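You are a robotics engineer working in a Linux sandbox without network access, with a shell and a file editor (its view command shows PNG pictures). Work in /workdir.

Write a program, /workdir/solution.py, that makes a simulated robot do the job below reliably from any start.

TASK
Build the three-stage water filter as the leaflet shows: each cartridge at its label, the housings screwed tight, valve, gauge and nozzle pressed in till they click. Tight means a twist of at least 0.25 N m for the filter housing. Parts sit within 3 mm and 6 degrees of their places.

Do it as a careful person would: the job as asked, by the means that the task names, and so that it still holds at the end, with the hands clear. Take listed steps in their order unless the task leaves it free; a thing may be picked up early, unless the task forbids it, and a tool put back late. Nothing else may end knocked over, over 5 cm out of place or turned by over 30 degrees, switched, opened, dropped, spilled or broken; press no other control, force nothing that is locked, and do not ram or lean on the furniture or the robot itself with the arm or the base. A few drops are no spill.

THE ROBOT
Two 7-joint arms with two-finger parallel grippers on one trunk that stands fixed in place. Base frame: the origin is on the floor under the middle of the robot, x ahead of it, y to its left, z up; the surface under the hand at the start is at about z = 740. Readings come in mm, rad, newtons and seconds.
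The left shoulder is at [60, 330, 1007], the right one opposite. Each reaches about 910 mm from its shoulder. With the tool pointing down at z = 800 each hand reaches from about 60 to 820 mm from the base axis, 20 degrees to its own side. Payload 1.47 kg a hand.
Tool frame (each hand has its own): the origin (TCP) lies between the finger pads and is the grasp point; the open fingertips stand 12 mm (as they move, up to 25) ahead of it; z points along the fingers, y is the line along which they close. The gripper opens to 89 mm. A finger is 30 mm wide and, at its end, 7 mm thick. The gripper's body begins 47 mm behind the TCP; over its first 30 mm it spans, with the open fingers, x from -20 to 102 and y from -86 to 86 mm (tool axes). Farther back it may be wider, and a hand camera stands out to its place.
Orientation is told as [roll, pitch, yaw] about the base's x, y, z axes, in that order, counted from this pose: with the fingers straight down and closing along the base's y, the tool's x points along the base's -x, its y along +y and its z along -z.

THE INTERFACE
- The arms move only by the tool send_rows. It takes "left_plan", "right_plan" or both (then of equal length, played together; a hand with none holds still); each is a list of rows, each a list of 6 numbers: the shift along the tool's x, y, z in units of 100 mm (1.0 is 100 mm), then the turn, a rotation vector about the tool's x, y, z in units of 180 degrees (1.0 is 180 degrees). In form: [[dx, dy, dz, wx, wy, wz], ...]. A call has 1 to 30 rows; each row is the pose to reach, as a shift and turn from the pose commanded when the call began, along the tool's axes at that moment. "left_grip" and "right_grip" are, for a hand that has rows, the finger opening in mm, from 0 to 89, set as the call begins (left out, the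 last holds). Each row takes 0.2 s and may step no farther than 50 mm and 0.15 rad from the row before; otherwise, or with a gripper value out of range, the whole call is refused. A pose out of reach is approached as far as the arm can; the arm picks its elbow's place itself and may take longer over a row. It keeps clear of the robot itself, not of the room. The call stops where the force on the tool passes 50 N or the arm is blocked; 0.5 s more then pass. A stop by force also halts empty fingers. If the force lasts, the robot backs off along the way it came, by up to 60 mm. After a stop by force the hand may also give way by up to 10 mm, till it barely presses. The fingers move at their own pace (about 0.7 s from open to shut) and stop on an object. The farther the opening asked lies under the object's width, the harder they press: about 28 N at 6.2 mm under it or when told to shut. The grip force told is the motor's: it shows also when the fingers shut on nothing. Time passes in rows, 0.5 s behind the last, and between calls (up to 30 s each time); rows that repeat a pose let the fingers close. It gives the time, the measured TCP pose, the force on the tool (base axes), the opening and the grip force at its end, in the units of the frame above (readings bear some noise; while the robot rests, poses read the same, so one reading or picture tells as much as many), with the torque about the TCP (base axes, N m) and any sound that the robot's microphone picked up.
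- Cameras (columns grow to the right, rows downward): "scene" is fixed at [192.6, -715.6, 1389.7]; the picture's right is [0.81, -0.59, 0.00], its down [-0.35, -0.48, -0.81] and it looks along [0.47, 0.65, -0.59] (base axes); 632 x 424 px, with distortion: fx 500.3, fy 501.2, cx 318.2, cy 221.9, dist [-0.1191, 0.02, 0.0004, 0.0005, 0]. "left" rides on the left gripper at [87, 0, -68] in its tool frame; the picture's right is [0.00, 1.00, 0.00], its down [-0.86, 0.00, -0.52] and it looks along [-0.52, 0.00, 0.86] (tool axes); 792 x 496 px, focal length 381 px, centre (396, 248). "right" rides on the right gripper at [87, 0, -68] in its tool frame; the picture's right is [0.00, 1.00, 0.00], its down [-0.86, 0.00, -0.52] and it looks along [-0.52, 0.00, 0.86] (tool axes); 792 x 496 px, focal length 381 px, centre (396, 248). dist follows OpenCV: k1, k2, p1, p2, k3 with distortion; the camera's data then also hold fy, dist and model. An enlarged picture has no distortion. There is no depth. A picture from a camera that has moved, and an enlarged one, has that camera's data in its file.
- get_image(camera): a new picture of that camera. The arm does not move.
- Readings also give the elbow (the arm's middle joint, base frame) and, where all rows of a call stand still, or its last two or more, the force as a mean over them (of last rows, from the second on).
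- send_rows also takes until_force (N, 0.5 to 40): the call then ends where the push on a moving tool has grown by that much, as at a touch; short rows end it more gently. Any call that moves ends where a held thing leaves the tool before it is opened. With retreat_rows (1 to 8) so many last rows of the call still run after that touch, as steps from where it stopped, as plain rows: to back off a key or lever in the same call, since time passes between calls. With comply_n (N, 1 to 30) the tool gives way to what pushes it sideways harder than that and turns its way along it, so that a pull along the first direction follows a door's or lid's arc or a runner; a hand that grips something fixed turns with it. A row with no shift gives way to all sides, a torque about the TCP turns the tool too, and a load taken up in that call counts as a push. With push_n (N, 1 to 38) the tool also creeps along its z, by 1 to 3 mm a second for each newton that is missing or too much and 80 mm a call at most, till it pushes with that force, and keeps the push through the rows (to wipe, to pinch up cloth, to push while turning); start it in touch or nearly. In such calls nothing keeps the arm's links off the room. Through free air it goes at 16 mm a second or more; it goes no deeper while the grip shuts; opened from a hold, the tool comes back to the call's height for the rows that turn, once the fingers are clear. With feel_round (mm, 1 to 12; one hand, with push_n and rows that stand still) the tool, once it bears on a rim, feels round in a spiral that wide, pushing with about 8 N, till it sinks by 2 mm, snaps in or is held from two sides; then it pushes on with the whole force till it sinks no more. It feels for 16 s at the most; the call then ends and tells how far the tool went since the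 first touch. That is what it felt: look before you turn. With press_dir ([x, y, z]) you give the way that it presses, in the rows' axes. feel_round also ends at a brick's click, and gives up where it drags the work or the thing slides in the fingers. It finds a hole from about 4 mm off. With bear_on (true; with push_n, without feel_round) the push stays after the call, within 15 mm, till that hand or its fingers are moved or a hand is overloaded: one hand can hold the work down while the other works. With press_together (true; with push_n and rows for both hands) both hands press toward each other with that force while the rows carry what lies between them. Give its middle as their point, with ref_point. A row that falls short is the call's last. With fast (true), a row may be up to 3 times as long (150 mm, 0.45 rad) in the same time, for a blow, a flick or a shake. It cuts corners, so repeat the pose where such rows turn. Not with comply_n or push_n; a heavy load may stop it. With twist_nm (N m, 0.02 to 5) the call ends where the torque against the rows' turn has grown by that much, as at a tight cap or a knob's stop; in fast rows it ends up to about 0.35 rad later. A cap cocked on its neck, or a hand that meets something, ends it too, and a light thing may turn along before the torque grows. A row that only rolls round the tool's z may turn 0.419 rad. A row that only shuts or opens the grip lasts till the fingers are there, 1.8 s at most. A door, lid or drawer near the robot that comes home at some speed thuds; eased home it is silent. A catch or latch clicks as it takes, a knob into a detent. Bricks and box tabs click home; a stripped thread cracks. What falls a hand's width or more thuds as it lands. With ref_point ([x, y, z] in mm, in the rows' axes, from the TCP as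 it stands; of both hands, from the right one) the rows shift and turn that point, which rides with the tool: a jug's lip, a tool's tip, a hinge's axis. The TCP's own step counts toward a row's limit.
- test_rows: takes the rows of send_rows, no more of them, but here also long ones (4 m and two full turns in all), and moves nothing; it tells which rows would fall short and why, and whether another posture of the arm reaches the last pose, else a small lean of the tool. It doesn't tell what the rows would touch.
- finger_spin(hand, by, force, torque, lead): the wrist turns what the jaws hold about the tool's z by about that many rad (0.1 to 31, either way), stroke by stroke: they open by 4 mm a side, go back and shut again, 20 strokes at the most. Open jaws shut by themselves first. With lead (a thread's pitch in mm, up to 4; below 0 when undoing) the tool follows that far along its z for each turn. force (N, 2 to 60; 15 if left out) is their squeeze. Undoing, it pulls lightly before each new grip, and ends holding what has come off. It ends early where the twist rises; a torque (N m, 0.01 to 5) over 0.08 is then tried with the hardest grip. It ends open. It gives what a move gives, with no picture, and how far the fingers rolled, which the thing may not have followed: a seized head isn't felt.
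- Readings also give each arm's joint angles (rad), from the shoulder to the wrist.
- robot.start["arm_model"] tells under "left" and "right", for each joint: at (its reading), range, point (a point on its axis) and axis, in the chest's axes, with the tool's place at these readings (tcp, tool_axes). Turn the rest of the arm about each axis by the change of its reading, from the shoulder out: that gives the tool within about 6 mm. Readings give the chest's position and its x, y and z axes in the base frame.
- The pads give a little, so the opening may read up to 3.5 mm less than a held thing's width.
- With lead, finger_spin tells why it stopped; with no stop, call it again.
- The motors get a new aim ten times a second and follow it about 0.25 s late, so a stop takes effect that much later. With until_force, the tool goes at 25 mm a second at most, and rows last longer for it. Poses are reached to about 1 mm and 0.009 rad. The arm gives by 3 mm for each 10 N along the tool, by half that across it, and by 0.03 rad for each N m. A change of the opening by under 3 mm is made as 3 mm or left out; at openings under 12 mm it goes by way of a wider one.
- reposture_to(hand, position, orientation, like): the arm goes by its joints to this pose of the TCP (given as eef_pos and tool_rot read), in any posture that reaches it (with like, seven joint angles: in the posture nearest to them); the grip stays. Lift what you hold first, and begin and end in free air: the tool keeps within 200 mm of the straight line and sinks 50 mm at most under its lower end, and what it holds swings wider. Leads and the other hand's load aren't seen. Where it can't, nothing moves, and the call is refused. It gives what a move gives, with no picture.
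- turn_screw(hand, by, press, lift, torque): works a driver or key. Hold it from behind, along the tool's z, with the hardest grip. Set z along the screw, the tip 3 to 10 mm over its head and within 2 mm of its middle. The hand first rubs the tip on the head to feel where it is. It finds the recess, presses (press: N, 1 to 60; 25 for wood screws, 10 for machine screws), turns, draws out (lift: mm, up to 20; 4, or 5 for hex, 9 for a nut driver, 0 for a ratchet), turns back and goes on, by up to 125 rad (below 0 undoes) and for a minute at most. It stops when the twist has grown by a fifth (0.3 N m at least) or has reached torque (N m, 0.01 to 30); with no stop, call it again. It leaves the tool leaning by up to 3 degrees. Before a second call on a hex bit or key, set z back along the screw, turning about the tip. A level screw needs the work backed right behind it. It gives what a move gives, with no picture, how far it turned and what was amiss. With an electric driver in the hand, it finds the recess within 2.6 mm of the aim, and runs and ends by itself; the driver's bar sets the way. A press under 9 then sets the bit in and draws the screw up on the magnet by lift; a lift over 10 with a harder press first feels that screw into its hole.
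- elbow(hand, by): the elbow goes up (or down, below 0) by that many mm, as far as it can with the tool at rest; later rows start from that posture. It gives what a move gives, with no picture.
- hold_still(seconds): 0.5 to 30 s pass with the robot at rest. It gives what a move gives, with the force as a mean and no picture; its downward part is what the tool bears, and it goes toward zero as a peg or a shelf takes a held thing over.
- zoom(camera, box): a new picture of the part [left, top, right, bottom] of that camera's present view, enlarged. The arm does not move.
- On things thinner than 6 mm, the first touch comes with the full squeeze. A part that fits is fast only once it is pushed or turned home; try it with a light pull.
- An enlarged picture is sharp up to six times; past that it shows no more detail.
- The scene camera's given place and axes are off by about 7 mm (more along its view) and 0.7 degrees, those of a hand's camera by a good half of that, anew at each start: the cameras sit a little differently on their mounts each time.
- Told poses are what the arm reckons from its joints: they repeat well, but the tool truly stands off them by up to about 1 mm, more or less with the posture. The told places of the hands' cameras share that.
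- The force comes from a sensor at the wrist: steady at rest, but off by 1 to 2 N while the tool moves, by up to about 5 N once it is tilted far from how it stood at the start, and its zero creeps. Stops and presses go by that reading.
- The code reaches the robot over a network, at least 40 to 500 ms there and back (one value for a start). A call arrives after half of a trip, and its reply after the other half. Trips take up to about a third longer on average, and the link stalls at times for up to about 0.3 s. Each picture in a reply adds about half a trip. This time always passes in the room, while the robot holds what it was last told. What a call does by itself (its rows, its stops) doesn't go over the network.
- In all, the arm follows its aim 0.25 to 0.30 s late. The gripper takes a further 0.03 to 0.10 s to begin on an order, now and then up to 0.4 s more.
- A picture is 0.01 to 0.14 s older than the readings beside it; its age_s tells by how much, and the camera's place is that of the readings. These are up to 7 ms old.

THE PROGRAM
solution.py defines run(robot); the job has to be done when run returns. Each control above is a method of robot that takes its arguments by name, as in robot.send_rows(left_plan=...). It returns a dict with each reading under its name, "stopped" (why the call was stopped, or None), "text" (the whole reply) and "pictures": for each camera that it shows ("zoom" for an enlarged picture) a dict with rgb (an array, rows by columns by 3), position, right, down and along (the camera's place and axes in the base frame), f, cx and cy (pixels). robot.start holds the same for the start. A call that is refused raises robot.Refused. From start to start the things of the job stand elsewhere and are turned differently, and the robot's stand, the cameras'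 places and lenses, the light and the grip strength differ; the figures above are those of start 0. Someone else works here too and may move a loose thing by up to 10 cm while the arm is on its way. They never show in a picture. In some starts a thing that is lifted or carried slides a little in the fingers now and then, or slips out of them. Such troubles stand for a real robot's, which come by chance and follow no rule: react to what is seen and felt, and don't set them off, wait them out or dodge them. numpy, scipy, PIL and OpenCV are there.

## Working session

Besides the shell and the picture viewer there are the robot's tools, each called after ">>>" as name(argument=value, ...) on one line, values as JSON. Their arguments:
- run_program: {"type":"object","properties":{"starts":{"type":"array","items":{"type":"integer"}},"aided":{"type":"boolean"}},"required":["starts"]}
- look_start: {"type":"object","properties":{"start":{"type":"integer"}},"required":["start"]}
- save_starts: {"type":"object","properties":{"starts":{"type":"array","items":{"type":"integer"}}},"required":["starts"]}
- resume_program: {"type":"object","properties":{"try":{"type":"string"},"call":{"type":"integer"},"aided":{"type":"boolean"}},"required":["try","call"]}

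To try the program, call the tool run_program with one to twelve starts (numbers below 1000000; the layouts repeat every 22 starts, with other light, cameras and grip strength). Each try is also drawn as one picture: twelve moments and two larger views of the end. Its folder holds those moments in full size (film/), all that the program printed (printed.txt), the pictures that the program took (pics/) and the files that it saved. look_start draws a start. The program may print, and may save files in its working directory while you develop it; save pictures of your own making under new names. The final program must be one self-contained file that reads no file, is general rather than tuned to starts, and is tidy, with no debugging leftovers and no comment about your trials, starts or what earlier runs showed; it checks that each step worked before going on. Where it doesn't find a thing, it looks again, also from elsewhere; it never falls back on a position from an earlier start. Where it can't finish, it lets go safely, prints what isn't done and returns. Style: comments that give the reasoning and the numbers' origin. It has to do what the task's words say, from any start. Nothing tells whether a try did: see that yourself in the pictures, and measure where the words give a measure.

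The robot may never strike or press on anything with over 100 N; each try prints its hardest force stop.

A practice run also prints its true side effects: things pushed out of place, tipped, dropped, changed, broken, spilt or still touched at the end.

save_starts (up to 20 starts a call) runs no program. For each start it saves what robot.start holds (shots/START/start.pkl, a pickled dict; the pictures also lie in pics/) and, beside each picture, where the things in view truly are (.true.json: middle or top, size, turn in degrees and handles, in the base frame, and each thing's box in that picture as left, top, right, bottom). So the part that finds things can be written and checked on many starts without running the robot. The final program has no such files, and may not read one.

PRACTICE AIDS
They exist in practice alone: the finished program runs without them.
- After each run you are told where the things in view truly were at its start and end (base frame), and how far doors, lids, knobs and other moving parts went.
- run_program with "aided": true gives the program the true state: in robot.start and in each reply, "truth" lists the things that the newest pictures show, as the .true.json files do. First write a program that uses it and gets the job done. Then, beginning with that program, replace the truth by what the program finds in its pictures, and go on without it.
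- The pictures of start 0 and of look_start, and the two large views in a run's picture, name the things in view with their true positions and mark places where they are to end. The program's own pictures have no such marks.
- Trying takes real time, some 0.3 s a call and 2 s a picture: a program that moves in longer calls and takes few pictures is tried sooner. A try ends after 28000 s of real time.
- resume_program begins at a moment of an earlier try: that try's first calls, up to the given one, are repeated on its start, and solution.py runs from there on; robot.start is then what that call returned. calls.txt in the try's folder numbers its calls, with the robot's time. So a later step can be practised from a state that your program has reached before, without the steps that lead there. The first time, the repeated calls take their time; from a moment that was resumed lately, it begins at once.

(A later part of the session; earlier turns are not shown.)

```bash
cd /workdir && sed -n 1230,1620p solution.py
```

```text
AMPLE = 20.0       # the room kept on the way; more is not measured
OVER_TABLE = 1.5   # left under the fingertips; the tool stands off its reading by up to 1 mm
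FOREARM, UPPER_ARM = 62.0, 88.0  # radii; the upper arm's takes in its crook and the bulge of its joints
HOVER = 70.0       # from this far above its grip the hand's camera sees a thing whole
CRUISE = TABLE + 105  # no loose thing reaches up to here, wherever it may have been moved
UPRIGHT_REACH = 715.0  # how far from the shoulder, on the level, a hand gets with its fingers straight down
CHEAP, DEAREST = 3.2, 9.0  # a move that costs more than the first strains the arm or passes close by things
SLIM = 19.0        # the thickness of valve and nozzle
REGRIP = 0.6       # what one more grip costs, as it is one more chance to lose a part
LEANS = [rad(sign * angle) for angle in (15, 30, 40, 50, 60, 75, 90) for sign in (1, -1)] + [0.0]
ROUND = [turn(z=rad(angle)) for angle in range(0, 360, 15)]

Grip = collections.namedtuple("Grip", "cost tool held width swing", defaults=[0])
Stance = collections.namedtuple("Stance", "cost arm tool joints opening back")
Move = collections.namedtuple("Move", "cost thing grip pick put")


@functools.lru_cache(None)
def probe(opening):
    """Points on the hand, and how far each has to stay from things: more where they are sparse."""
    parts = [(solid, 4, 1.5) if isinstance(solid, Block) else (solid, 8, 3.5) for solid in fingers(opening)]
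    parts += [(solid, 12, 7.0) for solid in PALM]
    skins = [solid.skin(step) for solid, step, _ in parts]
    return np.vstack(skins), np.concatenate([[need] * len(skin) for skin, (_, _, need) in zip(skins, parts)])


def body(arm, tools, joints, opening, load=None):
    """Points on the hand, its load and the arm in some postures, and the room that each needs."""
    points, needs = probe(round(opening))
    if load is not None:
        points, needs = np.vstack([points, load]), np.concatenate([needs, np.ones(len(load))])
    tools = np.reshape(tools, (-1, 4, 4))
    hand = points @ tools[:, :3, :3].transpose(0, 2, 1) + tools[:, None, :3, 3]
    _, links, _ = arm.chain.forward(joints)
    upper_arm = np.linspace(links[:, 1], links[:, 3], 11, axis=1)[:, 5:]  # its first half is not over the table
    forearm = np.linspace(links[:, 3], links[:, 4], 9, axis=1)
    return np.hstack([hand, upper_arm, forearm]), np.concatenate([needs, [UPPER_ARM] * 6, [FOREARM] * 9])


def between(local, grow=0.0):
    """Of points in the frame of the pads' centre, those that lie between the pads."""
    x, _, z = local.T
    return local[(np.abs(x) < PAD + grow) & (z < PAD + grow) & (z > PAD - 44)]


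def lowered(pads, skin, height):
    """Centres the pads on what lies between them, their lowest corner no lower than `height`.
    Returns their pose and the points of the skin in its frame."""
    for _ in range(2):
        across = between(apply(inverse(pads), skin))[:, 1]
        across = across if len(across) else np.zeros(1)
        pads = pads @ shift(y=(across.min() + across.max()) / 2)
        corner = pads[2, 3] - np.abs(pads[2, :3]) @ (PAD, np.ptp(across) / 2 + 11, PAD)
        pads = raised(pads, max(0, height - corner))
    return pads, apply(inverse(pads), skin)


def grip_at(cost, pads, width, where):
    tool = pads @ shift(z=PAD - fingertip(width))
    return Grip(cost, tool, inverse(tool) @ where, width)


def rod_grips(thing):
    """The ways to grip a part across its axis, so that it can be fitted."""
    kind = thing.kind
    upright = abs(thing.pose[2, 2]) > 0.85
    ends = [thing.pose]
    if kind.reversible and not upright:
        ends.append(thing.pose @ shift(z=2 * kind.middle[2]) @ turn(x=math.pi))
    for where in ends:
        skin = apply(where, kind.skin)
        level = math.atan2(where[2, 1], where[2, 0])
        spins = ([(0, spin) for spin in ROUND] if upright else
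                 [(0.6 * abs(roll), turn(z=level + half + rad(12 * roll))) for half in (0, math.pi) for roll in (0, 1, -1)])
        for (penalty, spin), lean, (rank, height) in itertools.product(spins, LEANS, enumerate(kind.holds)):
            wanted = where @ shift(z=height) @ spin @ pose(TOOL_DOWN) @ turn(y=lean)
            if wanted[2, 2] > 0.05:
                continue
            pads, local = lowered(wanted, skin, TABLE + OVER_TABLE)
            if np.abs((inverse(pads) @ wanted)[::2, 3]).max() < PAD - 3:
                grip = grip_at(0.3 * rank + penalty, pads, min(np.ptp(between(local)[:, 1]), WIDEST), where)
                if kind is NOZZLE and grip.width > SLIM + 0.5:  # a finger on its spout would tip it
                    continue
                # The camera should see the part's lower end from the side, to aim it at its place.
                sight = np.linalg.norm(np.cross(unit(grip.held[:3, 3] - CAMERA[:3, 3]), grip.held[:3, 2]))
                yield grip._replace(cost=grip.cost + ramp(sight, 0.5, 0.2))


def level_grips(thing):
    """Pads that close about level on a thing: in every direction and lean, at every place."""
    skin = apply(thing.pose, thing.kind.fine)
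    top, middle = skin[:, 2].max(), thing.middle
    heights = [TABLE + OVER_TABLE] if top < TABLE + 21 else [top - 10, min(top - 18, middle[2] - 8) if top < TABLE + 60 else top - 25]
    for yaw, lean, roll in itertools.product(ROUND, (0, 15, -15, 30, -30, 45, -45, -60), (0, 8, -8)):
        attitude = yaw @ pose(TOOL_DOWN) @ turn(y=-rad(lean)) @ turn(x=rad(roll))
        aside = (skin - middle) @ yaw[:3, 0]
        for place, height in itertools.product(spread(aside.min() - 10, aside.max() + 10, 3 + thing.kind.radius / 15), heights):
            near = skin[np.abs(aside - place) < 26]
            pads = shift(*(middle + place * yaw[:3, 0])[:2], height + PAD) @ attitude
            yield (0.03 * abs(roll) + 0.02 * abs(place), *lowered(pads, near, height))


def swung(thing, angle):
    """A thing's pose after a turn about the vertical through the middle of its axis."""
    hub = apply(thing.pose, (0, 0, thing.kind.middle[2]))
    return shift(*hub) @ turn(z=angle) @ shift(*-hub) @ thing.pose


def at_rest(thing):
    """The pose into which a thing settles on the table, with its axis upright or level."""
    axis = thing.pose[:3, 2]
    settled = unit(axis * ((0, 0, 1) if abs(axis[2]) > 0.7 else (1, 1, 0)))
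    where = shift(*thing.middle) @ turn(*np.cross(axis, settled)) @ shift(*-thing.middle) @ thing.pose
    return raised(where, TABLE - apply(where, thing.kind.fine)[:, 2].min())


def loose_grips(thing):
    """Any firm grip, to get a thing out of a corner. It is firm if both pads bear with their faces,
    not their edges, at places that lie opposite within the angle of friction; and it is sure if
    that stays so when the pads are some millimetres off. Pads that close aslant on the middle of
    a slim lying part will do as well, as they swing it into their own direction."""
    slim = thing.kind in (TUBE, VALVE, NOZZLE) and abs(thing.pose[2, 2]) < 0.3
    hub = apply(thing.pose, (0, 0, thing.kind.middle[2]))
    for cost, pads, local in level_grips(thing):
        touched = between(local, -3)
        least, width, outer, most = (np.ptp(between(local, grow)[:, 1]) if len(between(local, grow)) else 0 for grow in (-5, -3, 1.5, 3))
        if not width or not 7 < outer < WIDEST - 7:
            continue
        a, b = (touched[side * touched[:, 1] > (side * touched[:, 1]).max() - 0.7][:, ::2] for side in (-1, 1))
        offset = np.maximum(0, np.maximum(a.min(0) - b.max(0), b.min(0) - a.max(0)))
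        swing = wrap(2 * (math.atan2(*pads[1::-1, 1]) + math.pi / 2 - math.atan2(*thing.pose[1::-1, 2]))) / 2
        if outer < width + 1.5 and np.linalg.norm(offset) < 0.2 * width:
            yield grip_at(cost + 0.5 + ramp(width, 50, 75) + 2 * ramp(most - least, 1, 8), pads, width, thing.pose)
        elif slim and abs(swing) < rad(62) and np.linalg.norm((hub - pads[:3, 3])[:2]) < 12:
            x, y, z = apply(inverse(pads), hub)
            grip = grip_at(cost + 0.6 + abs(swing) + 4 * abs(pads[2, 1]) + 2 * ramp(max(abs(x), z), PAD - 4, PAD + 1),
                           pads, SLIM, shift(*-y * pads[:2, 1]) @ swung(thing, swing))
            yield grip._replace(width=outer, swing=swing)


def raking_tools(thing, direction):
    """Poses of a shut hand that can draw a part in some direction: its fingertips come down behind the
    part, or else till 4 mm over its back. The less they reach down its side, the more it costs."""
    skin, points = thing.skin, probe(0)[0]
    foot, top = max(skin[:, 2].min(), TABLE) + 3, skin[:, 2].max()
    heights = np.arange(foot, top + 6, 2)
    for yaw, lean, spin in itertools.product(ROUND[::2], (0, 20, 40, 60), ROUND[::6]):
        attitude = yaw @ pose(TOOL_DOWN) @ turn(y=rad(lean)) @ spin
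        tips = apply(attitude, points[points[:, 2] > 5][::2])
        end = tips[tips[:, 2] < tips[:, 2].min() + 2]
        corner = np.array([*end[:, :2].mean(0), end[:, 2].min()])
        rear = ((thing.middle - skin) @ direction).max() + np.ptp(end @ direction) / 2 + 5
        for behind in (-rear / 2, 0, rear / 2, rear):
            spots = (thing.middle - behind * direction) * (1, 1, 0) + heights[:, None] * UP - corner
            blocked = np.flatnonzero(thing.distance(tips + spots[:, None]).min(1) < 4)
            lowest = blocked.max(initial=-1) + 1
            if lowest < len(heights) and (behind > 0 or heights[lowest] > top - 1):
                yield ramp(top - heights[lowest], 8, -4) if behind > 0 else 1, shift(*spots[lowest]) @ attitude


def ring_attitude(side, half=0.0, lean=0):
    """The tool's attitude for closing along one of a ring's radii."""
    return turn(z=math.atan2(side[1], side[0]) + math.pi / 2 + half) @ pose(TOOL_DOWN) @ turn(y=rad(lean))


def ring_tool(tip, side, attitude, opening):
    """The tool with the end of its outer pad at `tip`, and its lowest corner at that height.
    A leaning finger meets the ring only with the part of its end that is near that corner."""
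    slope = attitude[2, 0]
    corner = -math.copysign(PAD, slope)
    bearing = corner * (1 - min(1, 3 / max(abs(slope) * 2 * PAD, 1e-6)))
    tool = shift(*tip - opening / 2 * side) @ attitude @ shift(-bearing, 0, -fingertip(opening))
    return raised(tool, (bearing - corner) * slope)


def ring_grips(thing, sides, floor):
    """Grips on a ring's wall, which leave it round. The fingertips stand 3 mm over its underside,
    or over the `floor` inside it; they feel their way from there."""
    for (cost, side), half, lean in itertools.product(sides, (0, math.pi), (0, 8, -8, 16, -16, 24, -24)):
        centre = thing.pose[:3, 3].copy()
        centre[2] = 3 + max(centre[2] - RING_RADIUS * side @ thing.pose[:3, 2], floor)
        tool = ring_tool(centre + (RING_RADIUS * abs(thing.pose[2, 2]) + 5.6) * side, side, ring_attitude(side, half, lean), 20)
        level = shift(*thing.pose[:2, 3], centre[2] - 3)
        yield Grip(cost + abs(lean) / 8, tool, inverse(tool) @ level, 6)


class Room:
    """The things on the table as obstacles, and what the arms can do among them."""

    def __init__(self, arms, things, cruise=CRUISE):
        self.arms, self.things, self.cruise = arms, things, cruise

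    def gaps(self, points, needs, without):
        """For each posture, by how much it keeps off the things, and how low it reaches."""
        gaps = np.full(points.shape[:2], AMPLE)
        needs = np.broadcast_to(needs, gaps.shape)
        under = points[..., 2] - needs
        for thing in self.things:
            if thing is not without:
                near = under < thing.skin[:, 2].max() + AMPLE
                near[near] = np.linalg.norm(points[near] - thing.middle, axis=1) < thing.kind.radius + needs[near] + AMPLE
                if near.any():
                    gaps[near] = np.minimum(gaps[near], thing.distance(points[near]) - needs[near])
        return gaps.min(1), under.min(1)

    @staticmethod
    def reachable(arm, tools, rise, spare=0.0):
        """For the tool poses that an arm reaches, also `rise` higher and `spare` farther out: the strain,
        index and posture."""
        tools = np.reshape(tools, (-1, 4, 4))
        joints, good = arm.chain.solve(tools)
        strain = np.zeros(len(tools))
        if good.any():
            beyond = raised(tools[good], rise)
            beyond[:, :2, 3] += spare * unit(beyond[:, :2, 3] - arm.chain.shoulder[:2])
            higher, fine = arm.chain.solve(beyond, joints[good])
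            ease = np.minimum(arm.chain.ease(joints[good]), arm.chain.ease(higher))
            down = -tools[good, 2, 2]
            strain[good] = (ramp(ease, 0.2, LEAST_EASE) + 0.15 * np.abs(joints[good, 4]) + 0.1 * np.abs(joints[good, 2])
                            + 0.5 * ramp(np.abs(joints[good, 6]), 2.6, 3) + 0.4 * (1 - down) + ramp(down, 0.5, 0))
            good[good] = fine
        for bad in arm.shunned:
            strain += (ramp(np.linalg.norm(tools[:, :3, 3] - bad[:3, 3], axis=1), 40, 15)
                       * ramp(Rotation.from_matrix(tools[:, :3, :3] @ bad[:3, :3].T).magnitude(), 0.7, 0.2))
        return [(strain[i], i, joints[i]) for i in np.flatnonzero(good)]

    def stance(self, cost, arm, tool, joints, thing, where, width):
        """An arm with its fingers open round a thing in some pose, if they have room for that and a way
        out: straight up, or first back along the fingers, which also lets a low hand's camera see it.
        What the arm holds already does fit its hand, whatever the models say."""
        own = Thing(thing.kind, where)
        for play, penalty in ((14, 0), (7, 0.6)):
            opening = min(width + play, WIDEST)
            points, needs = body(arm, tool, joints, opening)
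            (gap,), (lowest,) = self.gaps(points, needs, thing)
            for back in ((0, 45) if tool[2, 2] < -0.45 else (45, 0)) if gap > 0 and lowest > TABLE - 1 else ():
                way = [-back * share * tool[:3, 2] for share in (0, 0.33, 0.67, 1) if back or not share]
                moved = points + np.array(way + [way[-1] + height * UP for height in (12, 24, 36, 48)])[:, None]
                close = (own.distance(moved) - needs).min(1)
                loose = thing.kind is RING or close.min() > (min(0, close[0] - 1) if thing is arm.load else 0)
                # Farther up only the leaflet can be in the way, as it overhangs.
                higher = moved[-1] + np.arange(24, 220, 24)[:, None, None] * UP
                if loose and all(self.gaps(some, needs, thing)[0].min() > least for some, least in ((moved, 0), (higher, 4))):
                    return Stance(cost + penalty + 0.8 * ramp(gap, 6, 0), arm, tool, joints, opening, back)
        return None

    def put(self, arm, thing, grip, goals, rise):
        """The easiest stance for setting a thing down in one of some poses, each with its cost."""
        tools = [where @ inverse(grip.held) for _, where in goals]
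        best = None
        for cost, i, joints in sorted(((strain + goals[i][0], i, joints) for strain, i, joints in self.reachable(arm, tools, rise)),
                                      key=lambda entry: entry[0]):
            if best and best.cost <= cost:
                break
            stance = self.stance(cost, arm, tools[i], joints, thing, goals[i][1], grip.width)
            if stance and (not best or stance.cost < best.cost):
                best = stance
        return best

    def free(self, thing, poses):
        """Whether a thing can pass through some poses and at most graze the others."""
        return self.gaps(np.array([apply(where, thing.kind.skin) for where in poses]), 0, thing)[0].min() > -2.5

    def picks(self, grips, spare=0.0):
        """The grips that an arm reaches: their cost so far, the arm, grip and posture, the cheapest first."""
        grips = list(grips)
        return sorted(((grips[i].cost + strain, arm, grips[i], joints) for arm in self.arms if grips
                       for strain, i, joints in self.reachable(arm, [grip.tool for grip in grips], HOVER, spare)),
                      key=lambda entry: entry[0])

    def pick(self, thing, cost, arm, grip, joints):
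        """The stance for a grip, if the fingers have room to close as well, and the thing to swing."""
        stance = self.stance(cost, arm, grip.tool, joints, thing, thing.pose, grip.width)
        if not stance or self.gaps(*body(arm, grip.tool, joints, SLIM if grip.swing else grip.width), thing)[0][0] < -1.5:
            return None
        swings = [swung(thing, share * grip.swing) for share in (0.33, 0.67, 1)]
        return stance if not grip.swing or self.free(thing, swings) else None

    def first_pick(self, thing, picks):
        return next(filter(None, (self.pick(thing, *pick) for pick in picks)), None)

    def move(self, thing, picks, goals, rise=HOVER, limit=DEAREST):
        """The cheapest way to take a thing to one of some poses, if there is one under `limit`."""
        best, puts = None, {}
        for cost, arm, grip, joints in picks:
            if cost + 0.1 > limit:
                break
            pick = self.pick(thing, cost, arm, grip, joints)
            if pick and pick.cost < limit:
                # Grips that hold the thing's axis alike fare much alike at the goal, so poor ones are worked out only once.
                key = arm, *np.round(grip.held[:3, 2], 2), *np.round(grip.held[:3, 3])
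                if key not in puts or puts[key] and pick.cost + puts[key].cost < limit:
                    puts[key] = self.put(arm, thing, grip, goals, rise)
                if puts[key] and pick.cost + puts[key].cost < limit:
                    limit = pick.cost + puts[key].cost
                    best = Move(limit, thing, grip, pick, puts[key])
        return best

    def ways_out(self, thing):
        """Level shifts that take a part toward the open table and past the others, each with its cost."""
        for spin in ROUND[::2]:
            ways = []
            for length in range(15, 91, 15):
                moved = Thing(thing.kind, shift(*length * spin[:3, 0] + 2 * UP) @ thing.pose)
                if not self.free(thing, [moved.pose]):
                    break
                (gap,), _ = self.gaps(apply(at_rest(moved), thing.kind.skin)[None], 0, thing)
                ways.append((2 * ramp(gap, AMPLE, -AMPLE) + abs(length - 60) / 60 + spin[0, 0] / 3, length * spin[:3, 0]))
            yield from sorted(ways, key=lambda entry: entry[0])[:1]

    def rake(self, thing):
        """The stance in which the shut fingertips best bear on a part to move it out of a corner, and the shift to make."""
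        options = [(cost + slight, tool, way) for cost, way in sorted(self.ways_out(thing), key=lambda entry: entry[0])[:5]
                   for slight, tool in raking_tools(thing, unit(way))]
        reached = [(options[i][0] + strain, arm, *options[i][1:], joints) for arm in self.arms if options
                   for strain, i, joints in self.reachable(arm, [tool for _, tool, _ in options], HOVER)]
        for cost, arm, tool, way, joints in sorted(reached, key=lambda entry: entry[0]):
            stance = self.stance(cost, arm, tool, joints, thing, thing.pose, 0)
            if stance:
                tools = [shift(*share * way - UP) @ tool for share in (0.25, 0.5, 0.75, 1)]
                postures, good = arm.chain.solve(tools, joints)
                if good.all() and self.gaps(*body(arm, tools, postures, 0), thing)[0].min() > 0:
                    return stance._replace(opening=0), way
        return None, None

    def without(self, thing, *added):
        return Room(self.arms, [other for other in self.things if other is not thing] + list(added))

    def clearance(self, arm, tools, joints):
        """For an arm as it is now, with its load, in some postures: the room round it, and its
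        height over the cruising level."""
        load = apply(arm.held, arm.load.kind.skin) if arm.load else None
        gaps, lowest = self.gaps(*body(arm, tools, joints, arm.opening, load), arm.load)
        return np.array([gaps, np.minimum(lowest - self.cruise, AMPLE)])

    def clear_above(self, arm, tool, joints):
        """The lowest pose straight above this one that has ample room, or else has most, and its posture."""
        tools = np.array([raised(tool, height) for height in range(0, 241, 15)])
        postures, good = arm.chain.solve(tools, joints)
        room = self.clearance(arm, tools, postures)
        good &= room[0] > min(room[0, 0], 0) - 3
        good[0] = True
        worth = (1, 0.1) @ np.minimum(room, AMPLE - 1)
        best = np.where(np.logical_and.accumulate(good), worth, -np.inf).argmax()
        return tools[best], postures[best]

    def straight(self, arm, tool, joints):
        """Whether a pose is so near, and the way there so free, that the tool can go straight."""
        if np.abs(joints - arm.joints).max() > 0.5 or apart(arm.pose, tool) > 120:
            return False
        postures = np.linspace(arm.joints, joints, 8)
        gaps = self.clearance(arm, [partway(arm.pose, tool, share) for share in np.linspace(0, 1, 8)], postures)[0]
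        return gaps.min() > min(gaps[0], gaps[-1], 6) - 1

    def route(self, arm, goal):
        """Postures that lead from the arm's own to `goal`, with room all along the straight lines
        between their joint angles: the shortest way over some stops that lie higher or nearer."""
        ends = np.array([arm.joints, goal])
        seeds = np.repeat([*ends, ends.mean(0)], 10, 0)
        tools = arm.chain.forward(seeds)[0]
        inward = unit((arm.chain.shoulder - tools[:, :3, 3]) * (1, 1, 0))
        for tool, way, (up, back) in zip(tools, inward, itertools.cycle(itertools.product((25, 60, 120, 220, 330), (0, 140)))):
            tool[:3, 3] += up * UP + back * way
        stops, good = arm.chain.solve(tools, seeds)
        stops = np.vstack([ends, stops[good], arm.chain.solve(parking(arm))[0]])
        least = np.minimum(self.clearance(arm, arm.chain.forward(ends)[0], ends).min(1) - 4, (AMPLE - 5, 0))
        lengths = np.linalg.norm((stops[:, None] - stops) * (1, 1, 0.7, 1, 0.4, 0.4, 0.15), axis=2)

        def passable(a, b):
            postures = np.linspace(stops[a], stops[b], int(lengths[a, b] / 0.04) + 3)
            return all((self.clearance(arm, arm.chain.forward(some)[0], some).min(1) > least).all()
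                       for some in (postures[::4], postures))

        heap, done = [(0, 0, [0])], set()
        while heap:
            _, length, path = heapq.heappop(heap)
            here = path[-1]
            if here in done or here and not passable(path[-2], here):
                continue
            if here == 1:
                return stops[path[1:]]
            done.add(here)
            for onward in set(range(len(stops))) - done:
                longer = length + lengths[here, onward] + 0.1
                heapq.heappush(heap, (longer + lengths[onward, 1], longer, path + [onward]))
        raise Refusal(f"the {arm.name} arm has no free way to its goal")


def parking(arm):
    """Beside the robot's chest: out of the other arm's way and sight, and above the leaflet."""
    return shift(*PARKED * (1, arm.side, 1)) @ turn(z=math.pi) @ pose(TOOL_DOWN)
```

```bash
cd /workdir && sed -n 1620,1950p solution.py
```

```text
    return shift(*PARKED * (1, arm.side, 1)) @ turn(z=math.pi) @ pose(TOOL_DOWN)


# ---------------------------------------------------------------------------
# Keeping track of the things, and getting about among them.
# ---------------------------------------------------------------------------

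# What there is to find. Those things come first that hide or hold others.
STOCK = [LEAFLET, *STANDS, *[RING] * 3, *CARTRIDGES.values(), *[HOUSING] * 3, VALVE, GAUGE, NOZZLE, *[TUBE] * 3]
IN_REACH = (150, -1050), (1150, 1050)
OVER_LEAFLET = 1020.0  # the leaflet is the tallest thing; its top stands at 1004
SURE, DOUBTFUL = 0.2, 0.12  # things have a merit of 0.25 to 0.7 where they are, and near 0 elsewhere


def viewpoint(eye, yaw, lean):
    """The tool pose that puts its camera at `eye`. At a lean of 31 degrees that looks straight down."""
    attitude = turn(z=rad(yaw)) @ pose(TOOL_DOWN) @ turn(y=rad(lean))
    return shift(*eye) @ attitude @ shift(*-CAMERA[:3, 3])


def backed(stance):
    return stance.tool @ shift(z=-stance.back)


class Bench:
    """The table with what is known to be on it, and the two arms."""

    def __init__(self, robot):
        self.arms = [Arm(robot, "left"), Arm(robot, "right")]
        self.things = []
        self.room = Room(self.arms, self.things, OVER_LEAFLET)
        self.manifold = self.table = None
        self.slid = {kind: np.zeros(3) for kind in STANDS}  # how far the hands have moved these
        self.refuted = []  # things that have turned out not to be where they were taken to be
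        self.lost = []  # where missing things were last seen
        self.fruitless = 0  # how many searches in a row have left something missing
        self.stance = None  # the latest that a hand has made for
        self.asides = itertools.cycle((70, -70, 0))  # each look over the table is from a little elsewhere

    def all_of(self, kind):
        return [thing for thing in self.things if thing.kind is kind]

    def forget(self, thing):
        self.things.remove(thing)
        self.refuted.append(thing)

    def clicks(self):
        return sum(arm.clicks for arm in self.arms)

    # --- getting about ---

    def go(self, arm, tool, joints=None):
        """Takes an arm to a pose: straight if that is near, else up, across and down."""
        (joints,), _ = arm.chain.solve(tool, joints)
        if not self.room.straight(arm, tool, joints):
            self.rise(arm)
            for stop in self.room.route(arm, self.room.clear_above(arm, tool, joints)[1]):
                arm.swing(stop)
        arm.line(tool)

    def rise(self, arm):
        arm.ascend((self.room.clear_above(arm, arm.aim, arm.joints)[0] - arm.aim)[2, 3])

    def park(self, *arms):
        for arm in arms:
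            if apart(arm.pose, parking(arm)) > 20:
                self.go(arm, parking(arm))

    def use(self, arm):
        """Only one arm at a time is over the table."""
        self.park(*(other for other in self.arms if other is not arm))

    def hover(self, stance, height=HOVER):
        arm, self.stance = stance.arm, stance
        self.use(arm)
        arm.grip(stance.opening)
        self.go(arm, raised(backed(stance), height), stance.joints)

    def withdraw(self, stance):
        """Lets go of what the hand holds, and leaves it by the planned way."""
        arm = stance.arm
        arm.load = None
        arm.grip(stance.opening)
        if stance.back:
            arm.line(arm.aim @ shift(z=-stance.back), 8)
        arm.ascend(HOVER, 10)

    # --- looking ---

    def pictures_from(self, arm, tools):
        """Pictures from those of some poses that an arm can take safely."""
        views = []
        for tool in tools:
            joints, good = arm.chain.solve(tool)
            if good[0] and (self.room.clearance(arm, tool, joints)[:, 0] > (AMPLE - 5, -5)).all():
                self.use(arm)
                try:
                    self.go(arm, tool)
                except Refusal:
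                    continue
                if not arm.load and arm.opening < WIDEST - 5:
                    arm.grip(WIDEST)
                views.append(arm.picture())
        return views

    def overview(self, aside=0.0):
        """Eight pictures from 460 mm above the table, which show each place in reach at least twice."""
        return [view for arm in self.arms for view in self.pictures_from(arm, [
            viewpoint((x - abs(aside), arm.side * y + aside, 1200), 180, 31)
            for x, y in ((480, 560), (780, 520), (780, 170), (480, 170))])]

    def look_round(self, arm, spot, distance, count):
        """Pictures of a spot, from sides that differ as much as the arm allows."""
        tools = [viewpoint(spot, yaw, lean) @ CAMERA @ shift(z=-distance) @ inverse(CAMERA)
                 for lean in (45, 0, 60, 20) for yaw in range(180, 540, 30)]
        joints, good = arm.chain.solve(tools)
        good &= (self.room.clearance(arm, tools, joints).T > (AMPLE - 5, -5)).all(1)
        tools, chosen = [tool for tool, fine in zip(tools, good) if fine], []
        while tools and len(chosen) < count:
            chosen.append(max(tools, key=lambda tool: min((apart(tool @ CAMERA, other @ CAMERA) for other in chosen), default=0)))
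        return self.pictures_from(arm, sorted(chosen, key=lambda tool: wrap(yaw_of(tool))))

    def look_down(self, spot, distance):
        """A picture from straight over a spot, from the working arm if that gets there."""
        tools = [viewpoint(spot + distance * UP, yaw, 31) for yaw in range(0, 360, 30)]
        for arm in sorted(self.arms, key=lambda arm: arm is not self.working_arm()):
            for i in np.argsort(np.abs(arm.chain.solve(tools)[0] - arm.joints).sum(1)):
                for view in self.pictures_from(arm, [tools[i]]):
                    return view
        raise Trouble("no camera gets over its goal")

    def working_arm(self):
        return max(self.arms, key=lambda arm: apart(arm.pose, parking(arm)))

    def nearest_arm(self, spot):
        return min(self.arms, key=lambda arm: np.linalg.norm(arm.chain.shoulder - spot))

    def survey(self):
        """Finds the manifold, calibrates both cameras on it, and then finds all the rest."""
        for arm in self.arms:
            arm.mounting, arm.offsets = np.eye(4), np.zeros(7)
            arm.ascend(max(0, OVER_LEAFLET + 90 - arm.pose[2, 3]))
        views, self.room.cruise = [], OVER_LEAFLET
        for aside in (0, 70, -70):
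            self.things.clear()
            views = views[-8:] + self.overview(aside)
            self.table = Plan(views, [], *IN_REACH).table()
            for kind in (MANIFOLD, LEAFLET):
                worth, thing = Plan(views, self.things, *IN_REACH).search(kind, self.table)
                self.things += [thing] if worth > DOUBTFUL else []
            if len(self.things) == 2:
                break
        else:
            raise Trouble("the manifold and the leaflet are not to be seen")
        self.manifold, leaflet = self.things
        self.manifold.fitted, self.room.cruise = True, CRUISE
        middle = apply(self.manifold.pose, (0, 0, DECK))
        close = [view for arm in self.arms[::-1] for view in self.look_round(arm, middle + (0, 50 * arm.side, 0), 270, 4)]
        calibrate(self.arms, self.manifold, views + close)
        if merit(self.manifold, close, ()) < SURE:
            raise Trouble("the views of the manifold do not agree")
        self.things.remove(leaflet)  # it is found anew, now that the cameras are known
        self.take_stock(views, *IN_REACH)
        for _ in range(2):
            if self.missing():
                self.take_stock(self.overview(next(self.asides)), *IN_REACH)
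        return close

    def missing(self):
        return list((collections.Counter(STOCK) - collections.Counter(thing.kind for thing in self.things)).elements())

    def take_stock(self, views, low, high, fallen=False):
        """Forgets the things that new pictures show to be gone, and looks for all that are missing.
        A poor match is looked at from nearer by, and will do if a long search has found no better one."""
        for thing in list(self.things):
            inside = (low < thing.middle[:2]).all() and (thing.middle[:2] < high).all()
            if inside and not thing.fitted and self.gone(thing, views):
                self.forget(thing)
        for kind in self.missing() if views else ():
            worth, thing = Plan(views, self.things, low, high, self.refuted).search(kind, self.table, fallen)
            if DOUBTFUL / 2 < worth < 1.4 * SURE:
                views = views + self.look_round(self.nearest_arm(thing.middle), thing.middle, 260, 3)
                worth, thing = Plan(views, self.things, low, high, self.refuted).search(kind, self.table, fallen)
            if worth > (SURE if self.fruitless < 3 else DOUBTFUL):
                self.things.append(thing)

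    def gone(self, thing, views, doubt=3.0):
        """Whether pictures show that a thing is not where it was. If it is there, its pose is refined."""
        others = [other for other in self.things if other is not thing]
        some = thing.skin[::len(thing.kind.skin) // 30]
        views = best_views(thing, [view for view in views if view.sees(some, others).mean() > 0.4], others) if views else []
        if not views:
            return False
        guesses = [Thing(thing.kind, thing.pose)]
        if thing.kind is NOZZLE and abs(thing.pose[2, 2]) < 0.3:  # from afar, a shadow may have passed for its thin spout
            guesses.append(Thing(NOZZLE, thing.pose @ turn(z=2 * math.atan2(*thing.pose[2, 1::-1]))))
        for guess in guesses:
            fit(guess, views, others, (doubt, doubt, 0, 0, 0, doubt / max(thing.kind.radius, 40)))
        worth = [merit(guess, views, others) - 0.04 * i for i, guess in enumerate(guesses)]
        if max(worth) < DOUBTFUL:
            return True
        thing.pose = guesses[np.argmax(worth)].pose
        return False

    def search_near(self, spot):
        """Looks for what is missing: round a spot first, and then all over the table."""
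        spot = np.array([*spot[:2], TABLE])
        self.take_stock(self.look_round(self.nearest_arm(spot), spot, 360, 4), spot[:2] - 260, spot[:2] + 260, True)
        if self.missing():
            self.take_stock(self.overview(next(self.asides)), *IN_REACH, True)
        self.fruitless = self.fruitless + 1 if self.missing() else 0


# ---------------------------------------------------------------------------
# Handling single things.
# ---------------------------------------------------------------------------

# The way of a fingertip that cocks a ring: its distance from the peg's axis, and its height. It comes
# down beside the ring, slides up the post below it, goes in over the peg, and lets the ring down.
COCKING = [(34, 80), (34, 45), (34, 13), (25, 13.5), (24.6, 15.3), (24.3, 17), (24, 19), (23, 21), (21.5, 22),
           (19.5, 22.7), (19.5, 22.7), (22, 23.5), (25, 25), (28, 26), (31, 28)]
COCKING_OPENING = 66  # the other finger stays clear of the ring


class Hands(Bench):
    """Picking things up and setting them down."""

    def picks(self, thing, anyhow=False):
        """The ways to take a part so that it can be fitted, or else to take a thing anyhow."""
        if thing.kind is not RING:
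            return self.room.picks(itertools.chain(rod_grips(thing) if thing.kind not in STANDS else (),
                                                   loose_grips(thing) if anyhow else ()))
        peg, side, spare = self.peg_under(thing), self.raised_side(thing), 0
        sides = [(0, spin[:3, 0]) for spin in ROUND[::2]] if side is None else [(0, side)]
        if self.needs_cocking(thing):  # best where it overhangs most, and the hand can roll
            sides = [(ramp((peg - thing.middle) @ side, 0.5, 2) + min(self.cocking_ways(thing, side, ring_attitude(side)))[0], side)
                     for _, side in sides]
            spare = RING_RADIUS  # for that the tool goes over the ring's middle
        return self.room.picks(ring_grips(thing, sides, TABLE if peg is None else peg[2]), spare)

    def holder_of(self, ring):
        return next((holder for holder in self.all_of(HOLDER) if holder.distance(ring.middle) < 8), None)

    def riders(self, stand):
        """The parts that lie on a stand or stick in it."""
        return [thing for thing in self.things if thing is not stand
                and (self.holder_of(thing) is stand if thing.kind is RING else stand.distance(thing.skin).min() < -4)]

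    def peg_under(self, ring):
        """The top of the holder's post or the manifold's boss that a ring lies on, if any."""
        pegs = [apply(holder.pose, (x, 0, PEG_TOP)) for holder in self.all_of(HOLDER) for x in POSTS]
        pegs += [apply(self.manifold.pose, (x, 0, BOSS_TOP)) for x in BOSSES]
        return next((peg for peg in pegs if np.linalg.norm(peg - ring.middle) < 22), None)

    def raised_side(self, ring):
        """The side at which a ring stands up, if it does. Round a peg it can lie flat only within 2.1 mm
        of the middle; riding on the peg, it is farther off by 0.8 mm for each degree of its tilt."""
        peg, slope = self.peg_under(ring), -ring.pose[:3, 2] * (1, 1, 0)
        evidence = 30 * slope if peg is None else 45 * slope + (peg - ring.middle) * (1, 1, 0)
        return unit(evidence) if np.linalg.norm(evidence) > 4 else None

    def needs_cocking(self, thing):
        return thing.kind is RING and self.holder_of(thing) and self.raised_side(thing) is None

    def cocking_ways(self, ring, side, attitude):
        """The tool's ways for cocking a ring, each with its cost. Rolled outward, the pad gets under
        the ring's overhang like a ramp; upright, it lifts by friction alone."""
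        foot, room = self.peg_under(ring) - PEG_TOP * UP, self.room.without(self.holder_of(ring))
        points, needs = probe(COCKING_OPENING)
        for roll in (20, 10, 0):
            hand = turn(*rad(roll) * np.cross(UP, side)) @ ring_tool(np.zeros(3), side, attitude, COCKING_OPENING)
            way = [shift(*foot + reach * side + height * UP) @ hand for reach, height in COCKING]
            cramped = room.gaps(np.array([apply(tool, points) for tool in way]), needs, ring)[0].min() < 0
            yield (20 - roll) / 15 + 3 * cramped, way

    def come_to(self, thing, plan):
        """Hovers over a thing, ready to grip it. It or a neighbour may have been moved since they were
        last seen. One picture can mislead in the hand's shadow, so it only calls for a closer look."""
        for _ in range(3):
            move = plan()
            if not move:
                raise Trouble(f"there is no way to move the {thing.kind.name}")
            self.hover(move.pick)
            view, before = move.pick.arm.picture(), thing.pose
            for other in [other for other in self.things if not other.fitted and other.distance(thing.middle) < 150]:
                if self.gone(other, [view]) and not other.doubted:
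                    other.doubted = True
                    raise Mishap(f"the {other.kind.name} seems not to be where it was")
            tool = thing.pose @ inverse(before) @ move.pick.tool
            if apart(tool, move.pick.tool) < 3 and twisted(tool, move.pick.tool) < 0.3:
                return move._replace(pick=move.pick._replace(tool=tool))
        raise Trouble(f"the {thing.kind.name} does not keep still")

    def reach_in(self, stance):
        """Goes from the hover to the grip, stopping at any touch."""
        arm = stance.arm
        arm.line(raised(backed(stance), arm.aim[2, 3] - backed(stance)[2, 3]))
        for tool in (backed(stance), stance.tool) if stance.back else (stance.tool,):
            if arm.touch(tool, 5, 2.5) and apart(arm.pose, tool) > 2.5:
                raise Trouble("the fingers met something on their way")
        arm.settle(stance.tool)

    @staticmethod
    def close_on(arm, thing, held, least, most):
        """Shuts the fingers, which have to stop between two openings. If they miss a wide thing, they go no
        farther than that, or they might hit its neighbours."""
        for opening in (least - 2, 0) if least > 30 else (0,):
            arm.grip(opening)
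            if not least < arm.opening < most:
                there = thing.fitted and arm.opening > opening + 1.5
                raise Trouble(f"the fingers did not close on the {thing.kind.name}", None if there else thing)
        arm.load, arm.held = thing, held

    def grasp(self, thing, plan):
        """Takes hold of a thing as `plan` says, and returns that move."""
        move = self.come_to(thing, plan)
        arm = move.pick.arm
        if thing.kind is RING:
            for attempt in itertools.count():
                if not self.needs_cocking(thing):
                    break
                if attempt == 3:
                    raise Trouble("the seal ring does not come up")
                self.cock(thing, move.pick, 1.2 * attempt)
                move = self.come_to(thing, plan)
                arm = move.pick.arm
            self.reach_in(move.pick)
            # The ring is 4 mm high, so the fingertips have to be right down; yet they must not drag.
            if arm.touch(raised(arm.aim, -7), 2, 0.6):
                arm.follow([raised(arm.aim, 0.5)])
            self.close_on(arm, thing, inverse(arm.pose) @ thing.pose, 2.5, 16)
```

```bash
cd /workdir && sed -n 1950,2280p solution.py
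```

```text
            self.close_on(arm, thing, inverse(arm.pose) @ thing.pose, 2.5, 16)
        else:
            # The pads' give hides up to 3.5 mm, and a part may roll to a narrower side.
            self.reach_in(move.pick)
            self.close_on(arm, thing, move.grip.held, 5 if move.grip.swing else max(5, move.grip.width - 10), move.grip.width + 6)
        return move

    def take(self, thing, plan):
        """Picks a thing up, and returns the arm."""
        arm = self.grasp(thing, plan).pick.arm
        if arm.touch(raised(arm.aim, 30), 14, 3):
            raise Trouble(f"the {thing.kind.name} is stuck")
        return arm

    def slides(self, stand):
        """The poses to which a stand can be slid. It has to end within 5 cm of its place; 36 mm leave
        some room for the nudges that it gets when its parts are taken."""
        room = Room(self.arms, [thing for thing in self.things if thing not in self.riders(stand)])
        for spin in ROUND[::2]:
            way = [shift(*share * (36 * spin[:3, 0] - self.slid[stand.kind])) @ stand.pose for share in (0.3, 0.6, 1)]
            if room.free(stand, way):
                yield way[-1]

    def slide(self, stand, plan):
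        """Slides a block or the holder the short way along the table, which keeps it level under its parts."""
        move = self.grasp(stand, plan)
        arm, before, riders = move.pick.arm, stand.middle, self.riders(stand)
        arm.touch(raised(move.put.tool, arm.aim[2, 3] + 0.5 - move.put.tool[2, 3]), 10, 3)
        way = (stand.middle - before) * (1, 1, 0)
        self.slid[stand.kind] += way
        for rider in riders:
            rider.pose = shift(*way) @ rider.pose
        self.withdraw(move.put)
        stand.pose = raised(stand.pose, before[2] - stand.middle[2])
        self.gone(stand, [arm.picture()], 5)

    def rake(self, thing):
        """Draws a part out of a corner in which no grip is to be had. Where it then lies has to be seen."""
        stance, way = self.room.rake(thing)
        if not stance:
            raise Trouble(f"no hand gets at the {thing.kind.name}")
        arm = stance.arm
        self.hover(stance)
        arm.touch(backed(stance), 3, 2.5)
        arm.touch(stance.tool, 3)
        if arm.touch(raised(arm.aim, -9), 3) and thing.distance(apply(arm.pose, probe(0)[0])).min() < 3:
            # On its back they hold by friction, for which 4 N are some ten times its weight.
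            arm.line(shift(*way) @ arm.aim, 3, push_n=4, press_dir=(-arm.aim[2, :3]).tolist())
        else:
            arm.line(raised(arm.aim, 1.5))  # they are behind it, and must not scrape along the ground
            arm.touch(shift(*way) @ arm.aim, 12, 2.5)
        arm.ascend(HOVER, 10)
        self.things.remove(thing)
        self.lost.append(thing.middle)
        raise Trouble(f"the {thing.kind.name} had to be raked out of a corner")

    def cock(self, ring, stance, further):
        """A ring lies too close round its peg for a finger to get inside. So one finger pushes its
        wall inward and upward, till that side rides on top of the peg. Where that has failed, it goes
        in `further`; at worst the holder slides that little bit."""
        arm = stance.arm
        side = unit(stance.tool[:3, 1] * (1, 1, 0))
        side *= np.sign(side @ (stance.tool[:3, 3] - ring.middle))
        ways = list(self.cocking_ways(ring, side, pose(stance.tool[:3, :3])))
        way = next((way for _, way in sorted(ways) if arm.chain.solve(way, stance.joints)[1].all()), ways[-1][1])
        arm.grip(COCKING_OPENING)
        arm.line(way[0])
        self.reach_in(stance._replace(tool=way[2], back=0))
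        arm.line(way[3], 3)
        arm.follow([shift(*-further * side) @ tool for tool in way[4:]])
        arm.line(way[0], 12)
        view = arm.picture()
        self.gone(self.holder_of(ring), [view], 4)
        ring.pose = shift(*self.peg_under(ring) - 4 * side - 1.5 * UP) @ turn(*rad(4) * np.cross(side, UP))
        fit(ring, [view], self.things, (4, 4, 1, 0.04, 0.04, 0))

    def measure_load(self, arm, view, felt=False):
        """Finds how a part really sits in the fingers. They keep it in their middle plane, but in that
        plane it may have slid along its axis or swung, or have sagged toward the fingertips while it was
        carried level. Slide and swing look much alike, unless the height of its end has just been `felt`.
        A ring may tip about the line along which it is held.
        Each guess is a sag, a slide, a swing, a doubt, and a handicap for how unlikely it is."""
        thing, axis = arm.load, arm.load.pose[:3, 2]
        if thing.kind is RING:
            frame = arm.pose @ shift(z=fingertip(arm.opening))
            likely, unlikely = [(0, 0, 0, (1.5, 1, 1, 0.08, 0.04, 0), 0), (0, 0, 0, (4, 1.5, 3, 0.3, 0.15, 0), 0.06)], []
        else:
            outward = unit(np.cross(arm.pose[:3, 1], axis))
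            outward *= math.copysign(1, outward @ arm.pose[:3, 2])
            pads = apply(arm.pose, (0, 0, fingertip(arm.opening) - PAD))
            frame = pose(np.column_stack([outward, np.cross(axis, outward), axis]),
                         thing.pose[:3, 3] + axis * (axis @ (pads - thing.pose[:3, 3])))
            spin, sags = thing.kind.one_sided, range(6, 25, 6)
            firm, loose = (0.8, 0.6, 1.2, 0.008, 0.02, 0.2 * spin), (2.5, 0.6, 2.5, 0.008, 0.1, 0.3 * spin)
            likely = [(0, slide, 0, firm, 0.03 * bool(slide)) for slide in range(-18, 7, 3)]
            likely += [(0, slide, 0, loose, 0.14) for slide in range(-15, 6, 5)]
            likely += [(sag, slide, 0, loose, 0.16) for sag in sags for slide in range(-12, 7, 6)]
            if felt:
                likely = [(sag, 0, 0, np.multiply(loose, (1, 1, 0.2, 1, 1, 1)), 0.08 * bool(sag)) for sag in (0, *sags)]
            unlikely = [(0, slide, swing / 5, loose, 0.2) for slide in range(-18, 19, 6) for swing in range(-4, 5)]
        others = [other for other in self.things if other is not thing]
        start, usual, tried = inverse(frame) @ thing.pose, len(support(thing, [view], others)), []
        for guesses in (likely, unlikely):
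            for sag, slide, swing, doubt, handicap in guesses:
                pivot = frame @ shift(sag) @ turn(y=swing)
                guess = Thing(thing.kind, pivot @ shift(z=slide) @ start)
                fit(guess, [view], others, doubt, pivot)
                # Summed, not averaged: a guess that explains more of the part's length is the better one.
                # Chance bears out 0.3 of the edges; among guesses that do no better, the handicap decides.
                tried.append((max((support(guess, [view], others) - 0.3).sum(), 0) - handicap * usual, guess.pose))
            thing.pose = max(tried, key=lambda entry: entry[0])[1]
            if edge_share(thing, [view], others) > 0.4:  # a true match has 0.4 to 0.85 of its edges borne out
                break
        arm.held = inverse(arm.pose) @ thing.pose

    @staticmethod
    def present_grip(arm):
        """The grip by which the load is aimed. A ring counts as lying flat at the height of the
        fingertips, as it falls flat when it is let go."""
        if arm.load.kind is not RING:
            return Grip(0, arm.pose, arm.held, arm.opening + 1)
        tips = apply(arm.pose, [(x, 0, fingertip(arm.opening)) for x in (-PAD, PAD)])[:, 2].min()
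        return Grip(0, arm.pose, inverse(arm.pose) @ shift(*arm.load.middle[:2], tips), 6)

    def put(self, arm, goals, rise=HOVER):
        """The stance in which an arm's load gets to one of some poses."""
        self.stance = self.room.put(arm, arm.load, self.present_grip(arm), goals, rise)
        if not self.stance:
            raise Trouble(f"the {arm.load.kind.name} is held so that it can't be set down")
        return self.stance

    def table_poses(self, thing):
        """Groups of poses in which a thing could rest on the free table, with room all round for a
        hand. Its present attitude comes first, and the places that both arms reach best."""
        spots = np.array([(x, y, TABLE + 10.0) for x in range(340, 700, 20) for y in range(-400, 401, 20)
                          if cv2.pointPolygonTest(self.table, (x, y), True) > 60])
        room = np.min([other.distance(spots) for other in self.things if other is not thing], 0)
        costs, chosen = 3 * ramp(room, 130, 50) + np.hypot(spots[:, 0] - 460, spots[:, 1] / 1.5) / 150, []
        for i in np.argsort(costs):
            if room[i] > 55 and all(np.linalg.norm(spots[i] - spot) > 110 for spot in chosen):
                chosen.append(spots[i])
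        rests = [rest for rest, _ in thing.kind.on_table if rest[2, 2] > -0.5]
        if thing.kind is RING:
            rests = [shift(z=3)]
        elif abs(thing.pose[2, 2]) < 0.25:
            rests.insert(0, shift(*-thing.middle[:2], -apply(thing.pose, thing.kind.fine)[:, 2].min()) @ thing.pose)
        for rest, spot in itertools.product(rests, chosen[:3]):
            yield [shift(*spot[:2], TABLE) @ spin @ rest for spin in ROUND[::2]]

    def set_down(self, arm, goals):
        """Sets the load down gently on the table, and sees where it has come to rest."""
        thing, stance = arm.load, self.put(arm, goals)
        self.go(arm, raised(stance.tool, 40), stance.joints)
        arm.touch(raised(arm.aim, TABLE - 45 - thing.skin[:, 2].min()), 3)  # it may have slid that far up in the fingers
        arm.follow([raised(arm.aim, 0.5)])
        thing.pose = arm.pose @ self.present_grip(arm).held
        self.withdraw(stance)
        thing.pose = at_rest(thing)
        if self.gone(thing, [arm.picture()], 6):
            raise Trouble(f"the {thing.kind.name} has rolled away", thing)

    def from_above(self, thing, tips, width, turning=0.0):
        """The easiest stance of a hand along a standing part's axis, with the fingertips `tips` mm over
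        that part's foot, from which the wrist can turn it by some angle. A spout has to lie along the pads."""
        grips = [grip_at(0, thing.pose @ shift(z=tips + PAD) @ spin @ pose(TOOL_DOWN), width, thing.pose)
                 for spin in ROUND[::12 if thing.kind is NOZZLE else 1]]
        stances = [self.room.stance(strain + 0.2 * (apart(arm.pose, parking(arm)) < 20), arm, grips[i].tool, joints, thing, thing.pose, width)
                   for arm in self.arms for strain, i, joints in self.room.reachable(arm, [grip.tool for grip in grips], 45)
                   if arm.chain.can_roll(joints, turning)]
        if not any(stances):
            raise Trouble(f"no hand gets at the {thing.kind.name} from above")
        return min(filter(None, stances), key=lambda stance: stance.cost)

    def set_fingers_on(self, thing, opening):
        """Sets the fingertips lightly on top of a standing part. Returns the arm and how high the part's foot is."""
        top = thing.kind.top
        stance = self.from_above(thing, top + 6, opening)._replace(opening=opening, back=0)
        arm = stance.arm
        self.hover(stance, 40)
        arm.touch(raised(stance.tool, -20), 3)
        return arm, arm.pose[2, 3] - fingertip(opening) - top


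# ---------------------------------------------------------------------------
# The job.
# ---------------------------------------------------------------------------

TIGHT = 0.45     # N m: the 0.25 asked for, and room for the thread's friction and the sensor's error
HARDEST = 47.0   # N: push fits take up to 45, and the robot stops at 50
SEALED = 5.0     # mm over its home: here a fitting has passed its seal, stands firm and meets its catch
# For each fitting: the fingertips' height and its width where it is held from above.
TOP_GRIPS = {VALVE: (55, 12), GAUGE: (32, 38), NOZZLE: (49, 8)}
ATTEMPTS = 12


class Place:
    """Where a part belongs. Over the manifold's foot, its lower end meets what guides it at the
    height `entry`, is let go at `rest`, and ends at `home`."""

    def __init__(self, kind, frame, entry, rest, home):
        self.kind, self.frame, self.entry, self.rest, self.home = kind, frame, entry, rest, home
        self.thing, self.done = None, False
        self.clicks = 0  # how many had been heard before the part was put in
        self.goals = [(0, raised(frame, rest) @ spin) for spin in ROUND]
        self.rise = max(entry - rest + 28, HOVER)


def upright(where):
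    """The attitude nearest to a pose's in which its z axis points up."""
    axis = np.cross(where[:3, 2], UP)
    return turn(*unit(axis) * tilt_of(where)) @ pose(where[:3, :3])


class Job(Hands):
    def __init__(self, robot):
        super().__init__(robot)
        self.places = []
        self.nooks = itertools.cycle(itertools.product((-150, 150), (110, -110), (0,)))  # round the manifold

    def lay_out(self, views):
        """The places in the leaflet's order. Each cartridge has the colour of its label."""
        def at(x, y=0.0, facing=0.0):
            return self.manifold.pose @ shift(x, y) @ turn(z=rad(facing))

        def share(label, colour):
            points = apply(self.manifold.pose, label.skin(3))
            return sum(view.sample(view.colours[colour], view.project(points)[0])[view.sees(points, self.things)].sum(dtype=float)
                       for view in views)

        colours = max(itertools.permutations(CARTRIDGES), key=lambda order: np.prod([1 + share(*pair) for pair in zip(LABELS, order)]))
        tube_top = DECK + 88
        self.places = [
            *(Place(RING, at(x), BOSS_TOP, BOSS_TOP + 3, DECK) for x in BOSSES),
            *(Place(TUBE, at(x), BOSS_TOP, DECK, DECK) for x in BOSSES),
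            *(Place(CARTRIDGES[colour], at(x), tube_top, BOSS_TOP, BOSS_TOP) for x, colour in zip(BOSSES, colours)),
            *(Place(HOUSING, at(x), tube_top, BOSS_TOP - 3, DECK + RING_HEIGHT) for x in BOSSES),
            *(Place(kind, at(*port, facing), PORT_TOP, PORT_TOP - STEM + SEALED, PORT_TOP - STEM)
              for kind, port, facing in ((VALVE, VALVE_PORT, -90), (GAUGE, GAUGE_PORT, 0), (NOZZLE, NOZZLE_PORT, 0)))]

    # --- getting a part into a hand ---

    def direct(self, thing, place, room=None, limit=DEAREST):
        """The move straight to a place. A ring that leans steeply has to be laid flat first."""
        if thing.kind is RING and tilt_of(thing.pose) > rad(22):
            return None
        return (room or self.room).move(thing, self.picks(thing), place.goals, place.rise, limit)

    def move_to(self, thing, goals, picks, limit=DEAREST):
        """Takes a thing to one of some poses, if that can be done."""
        def plan():
            return self.room.move(thing, self.picks(thing, True), goals, HOVER, limit)

        if not goals or not self.room.move(thing, picks, goals, HOVER, limit):
            return False
        if thing.kind in STANDS:
            self.slide(thing, plan)
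        else:
            self.set_down(self.take(thing, plan), goals)
        return True

    def draw_near(self, ring):
        """Slides the holder toward the robot, if a ring on it lies beyond the reach of an upright hand."""
        holder = self.holder_of(ring)
        outward = (ring.middle - self.nearest_arm(ring.middle).chain.shoulder) * (1, 1, 0)
        if not holder or np.linalg.norm(outward) < UPRIGHT_REACH:
            return False
        gains = [((holder.pose - where)[:3, 3] @ unit(outward), where) for where in self.slides(holder)]
        return self.move_to(holder, [(ramp(gain, 36, 15), where) for gain, where in gains if gain > 15], self.picks(holder, True))

    def bring_near(self, thing, place, room):
        """Takes a part to a stopover on the table if that makes its way easier. Says whether it has a way then."""
        direct = self.direct(thing, place, room)
        if direct and direct.cost < CHEAP:
            return True
        if thing.kind is RING and self.draw_near(thing):
            return self.bring_near(thing, place, room)
        picks = self.picks(thing, True)
        for poses in itertools.islice(self.table_poses(thing), 9 if self.room.first_pick(thing, picks) else 0):
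            alike = abs(poses[0][2, 2]) > 0.5 and not thing.kind.one_sided
            onward = [self.direct(Thing(thing.kind, where), place, room.without(thing), CHEAP) for where in poses[:1 if alike else None]]
            goals = [(move.cost / 2, where) for move, where in zip(itertools.cycle(onward), poses) if move]
            if self.move_to(thing, goals, picks, direct.cost - REGRIP if direct else DEAREST):
                return True
        return bool(direct)

    def make_room(self, thing):
        """Moves a neighbour away from a part that no hand gets at, best one that alone is to blame.
        Another part is set aside, a stand is slid."""
        picks = self.picks(thing, True)
        near = [other for other in self.things if other is not thing and not other.fitted and other.kind is not LEAFLET
                and other.distance(thing.skin).min() < 70 and not (other.kind is RING and self.holder_of(other))]
        for other in sorted(near, key=lambda other: (not self.room.without(other).first_pick(thing, picks), other.distance(thing.middle))):
            if other.kind in STANDS:
                freed = [(self.room.without(other, Thing(other.kind, where)).first_pick(thing, picks), where) for where in self.slides(other)]
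                goals = [(pick.cost, where) for pick, where in freed if pick]
            else:
                goals = [(i, where) for i, poses in enumerate(self.table_poses(other)) for where in poses]
            if self.move_to(other, goals, self.picks(other, True)):
                return True
        return False

    def find_way(self, thing, place, room):
        for _ in range(3):
            if self.bring_near(thing, place, room):
                return
            if not self.make_room(thing):
                break
        self.rake(thing)

    def prepare(self):
        """The housings will bar the way to fittings that lie behind the manifold, so those are fetched
        beforehand. The gauge goes first, as it topples at a touch; then those that need no room made."""
        built = [Thing(HOUSING, raised(place.frame, place.home)) for place in self.places if place.kind is HOUSING]

        def room():
            return Room(self.arms, built + [thing for thing in self.things if thing.kind in (MANIFOLD, LEAFLET, *STANDS, *TOP_GRIPS)])

        places = sorted((place for place in self.places if place.kind in TOP_GRIPS), key=lambda place: place.kind is not GAUGE)
        for place in [place for place in places if not self.bring_near(self.loose(place)[0], place, room())]:
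            self.find_way(self.loose(place)[0], place, room())

    def loose(self, place):
        """The parts that there are for a place. One that lies on the manifold is in the way, so it comes first."""
        things = [thing for thing in self.all_of(place.kind) if not thing.fitted]
        if not things:
            raise Trouble(f"no {place.kind.name} is to be seen")
        return [thing for thing in things if self.manifold.distance(thing.skin).min() < 3 and thing.skin[:, 2].min() > TABLE + 5] or things

    def fetch(self, place):
        """Takes the handiest part for a place, and returns the arm."""
        loose = self.loose(place)
```

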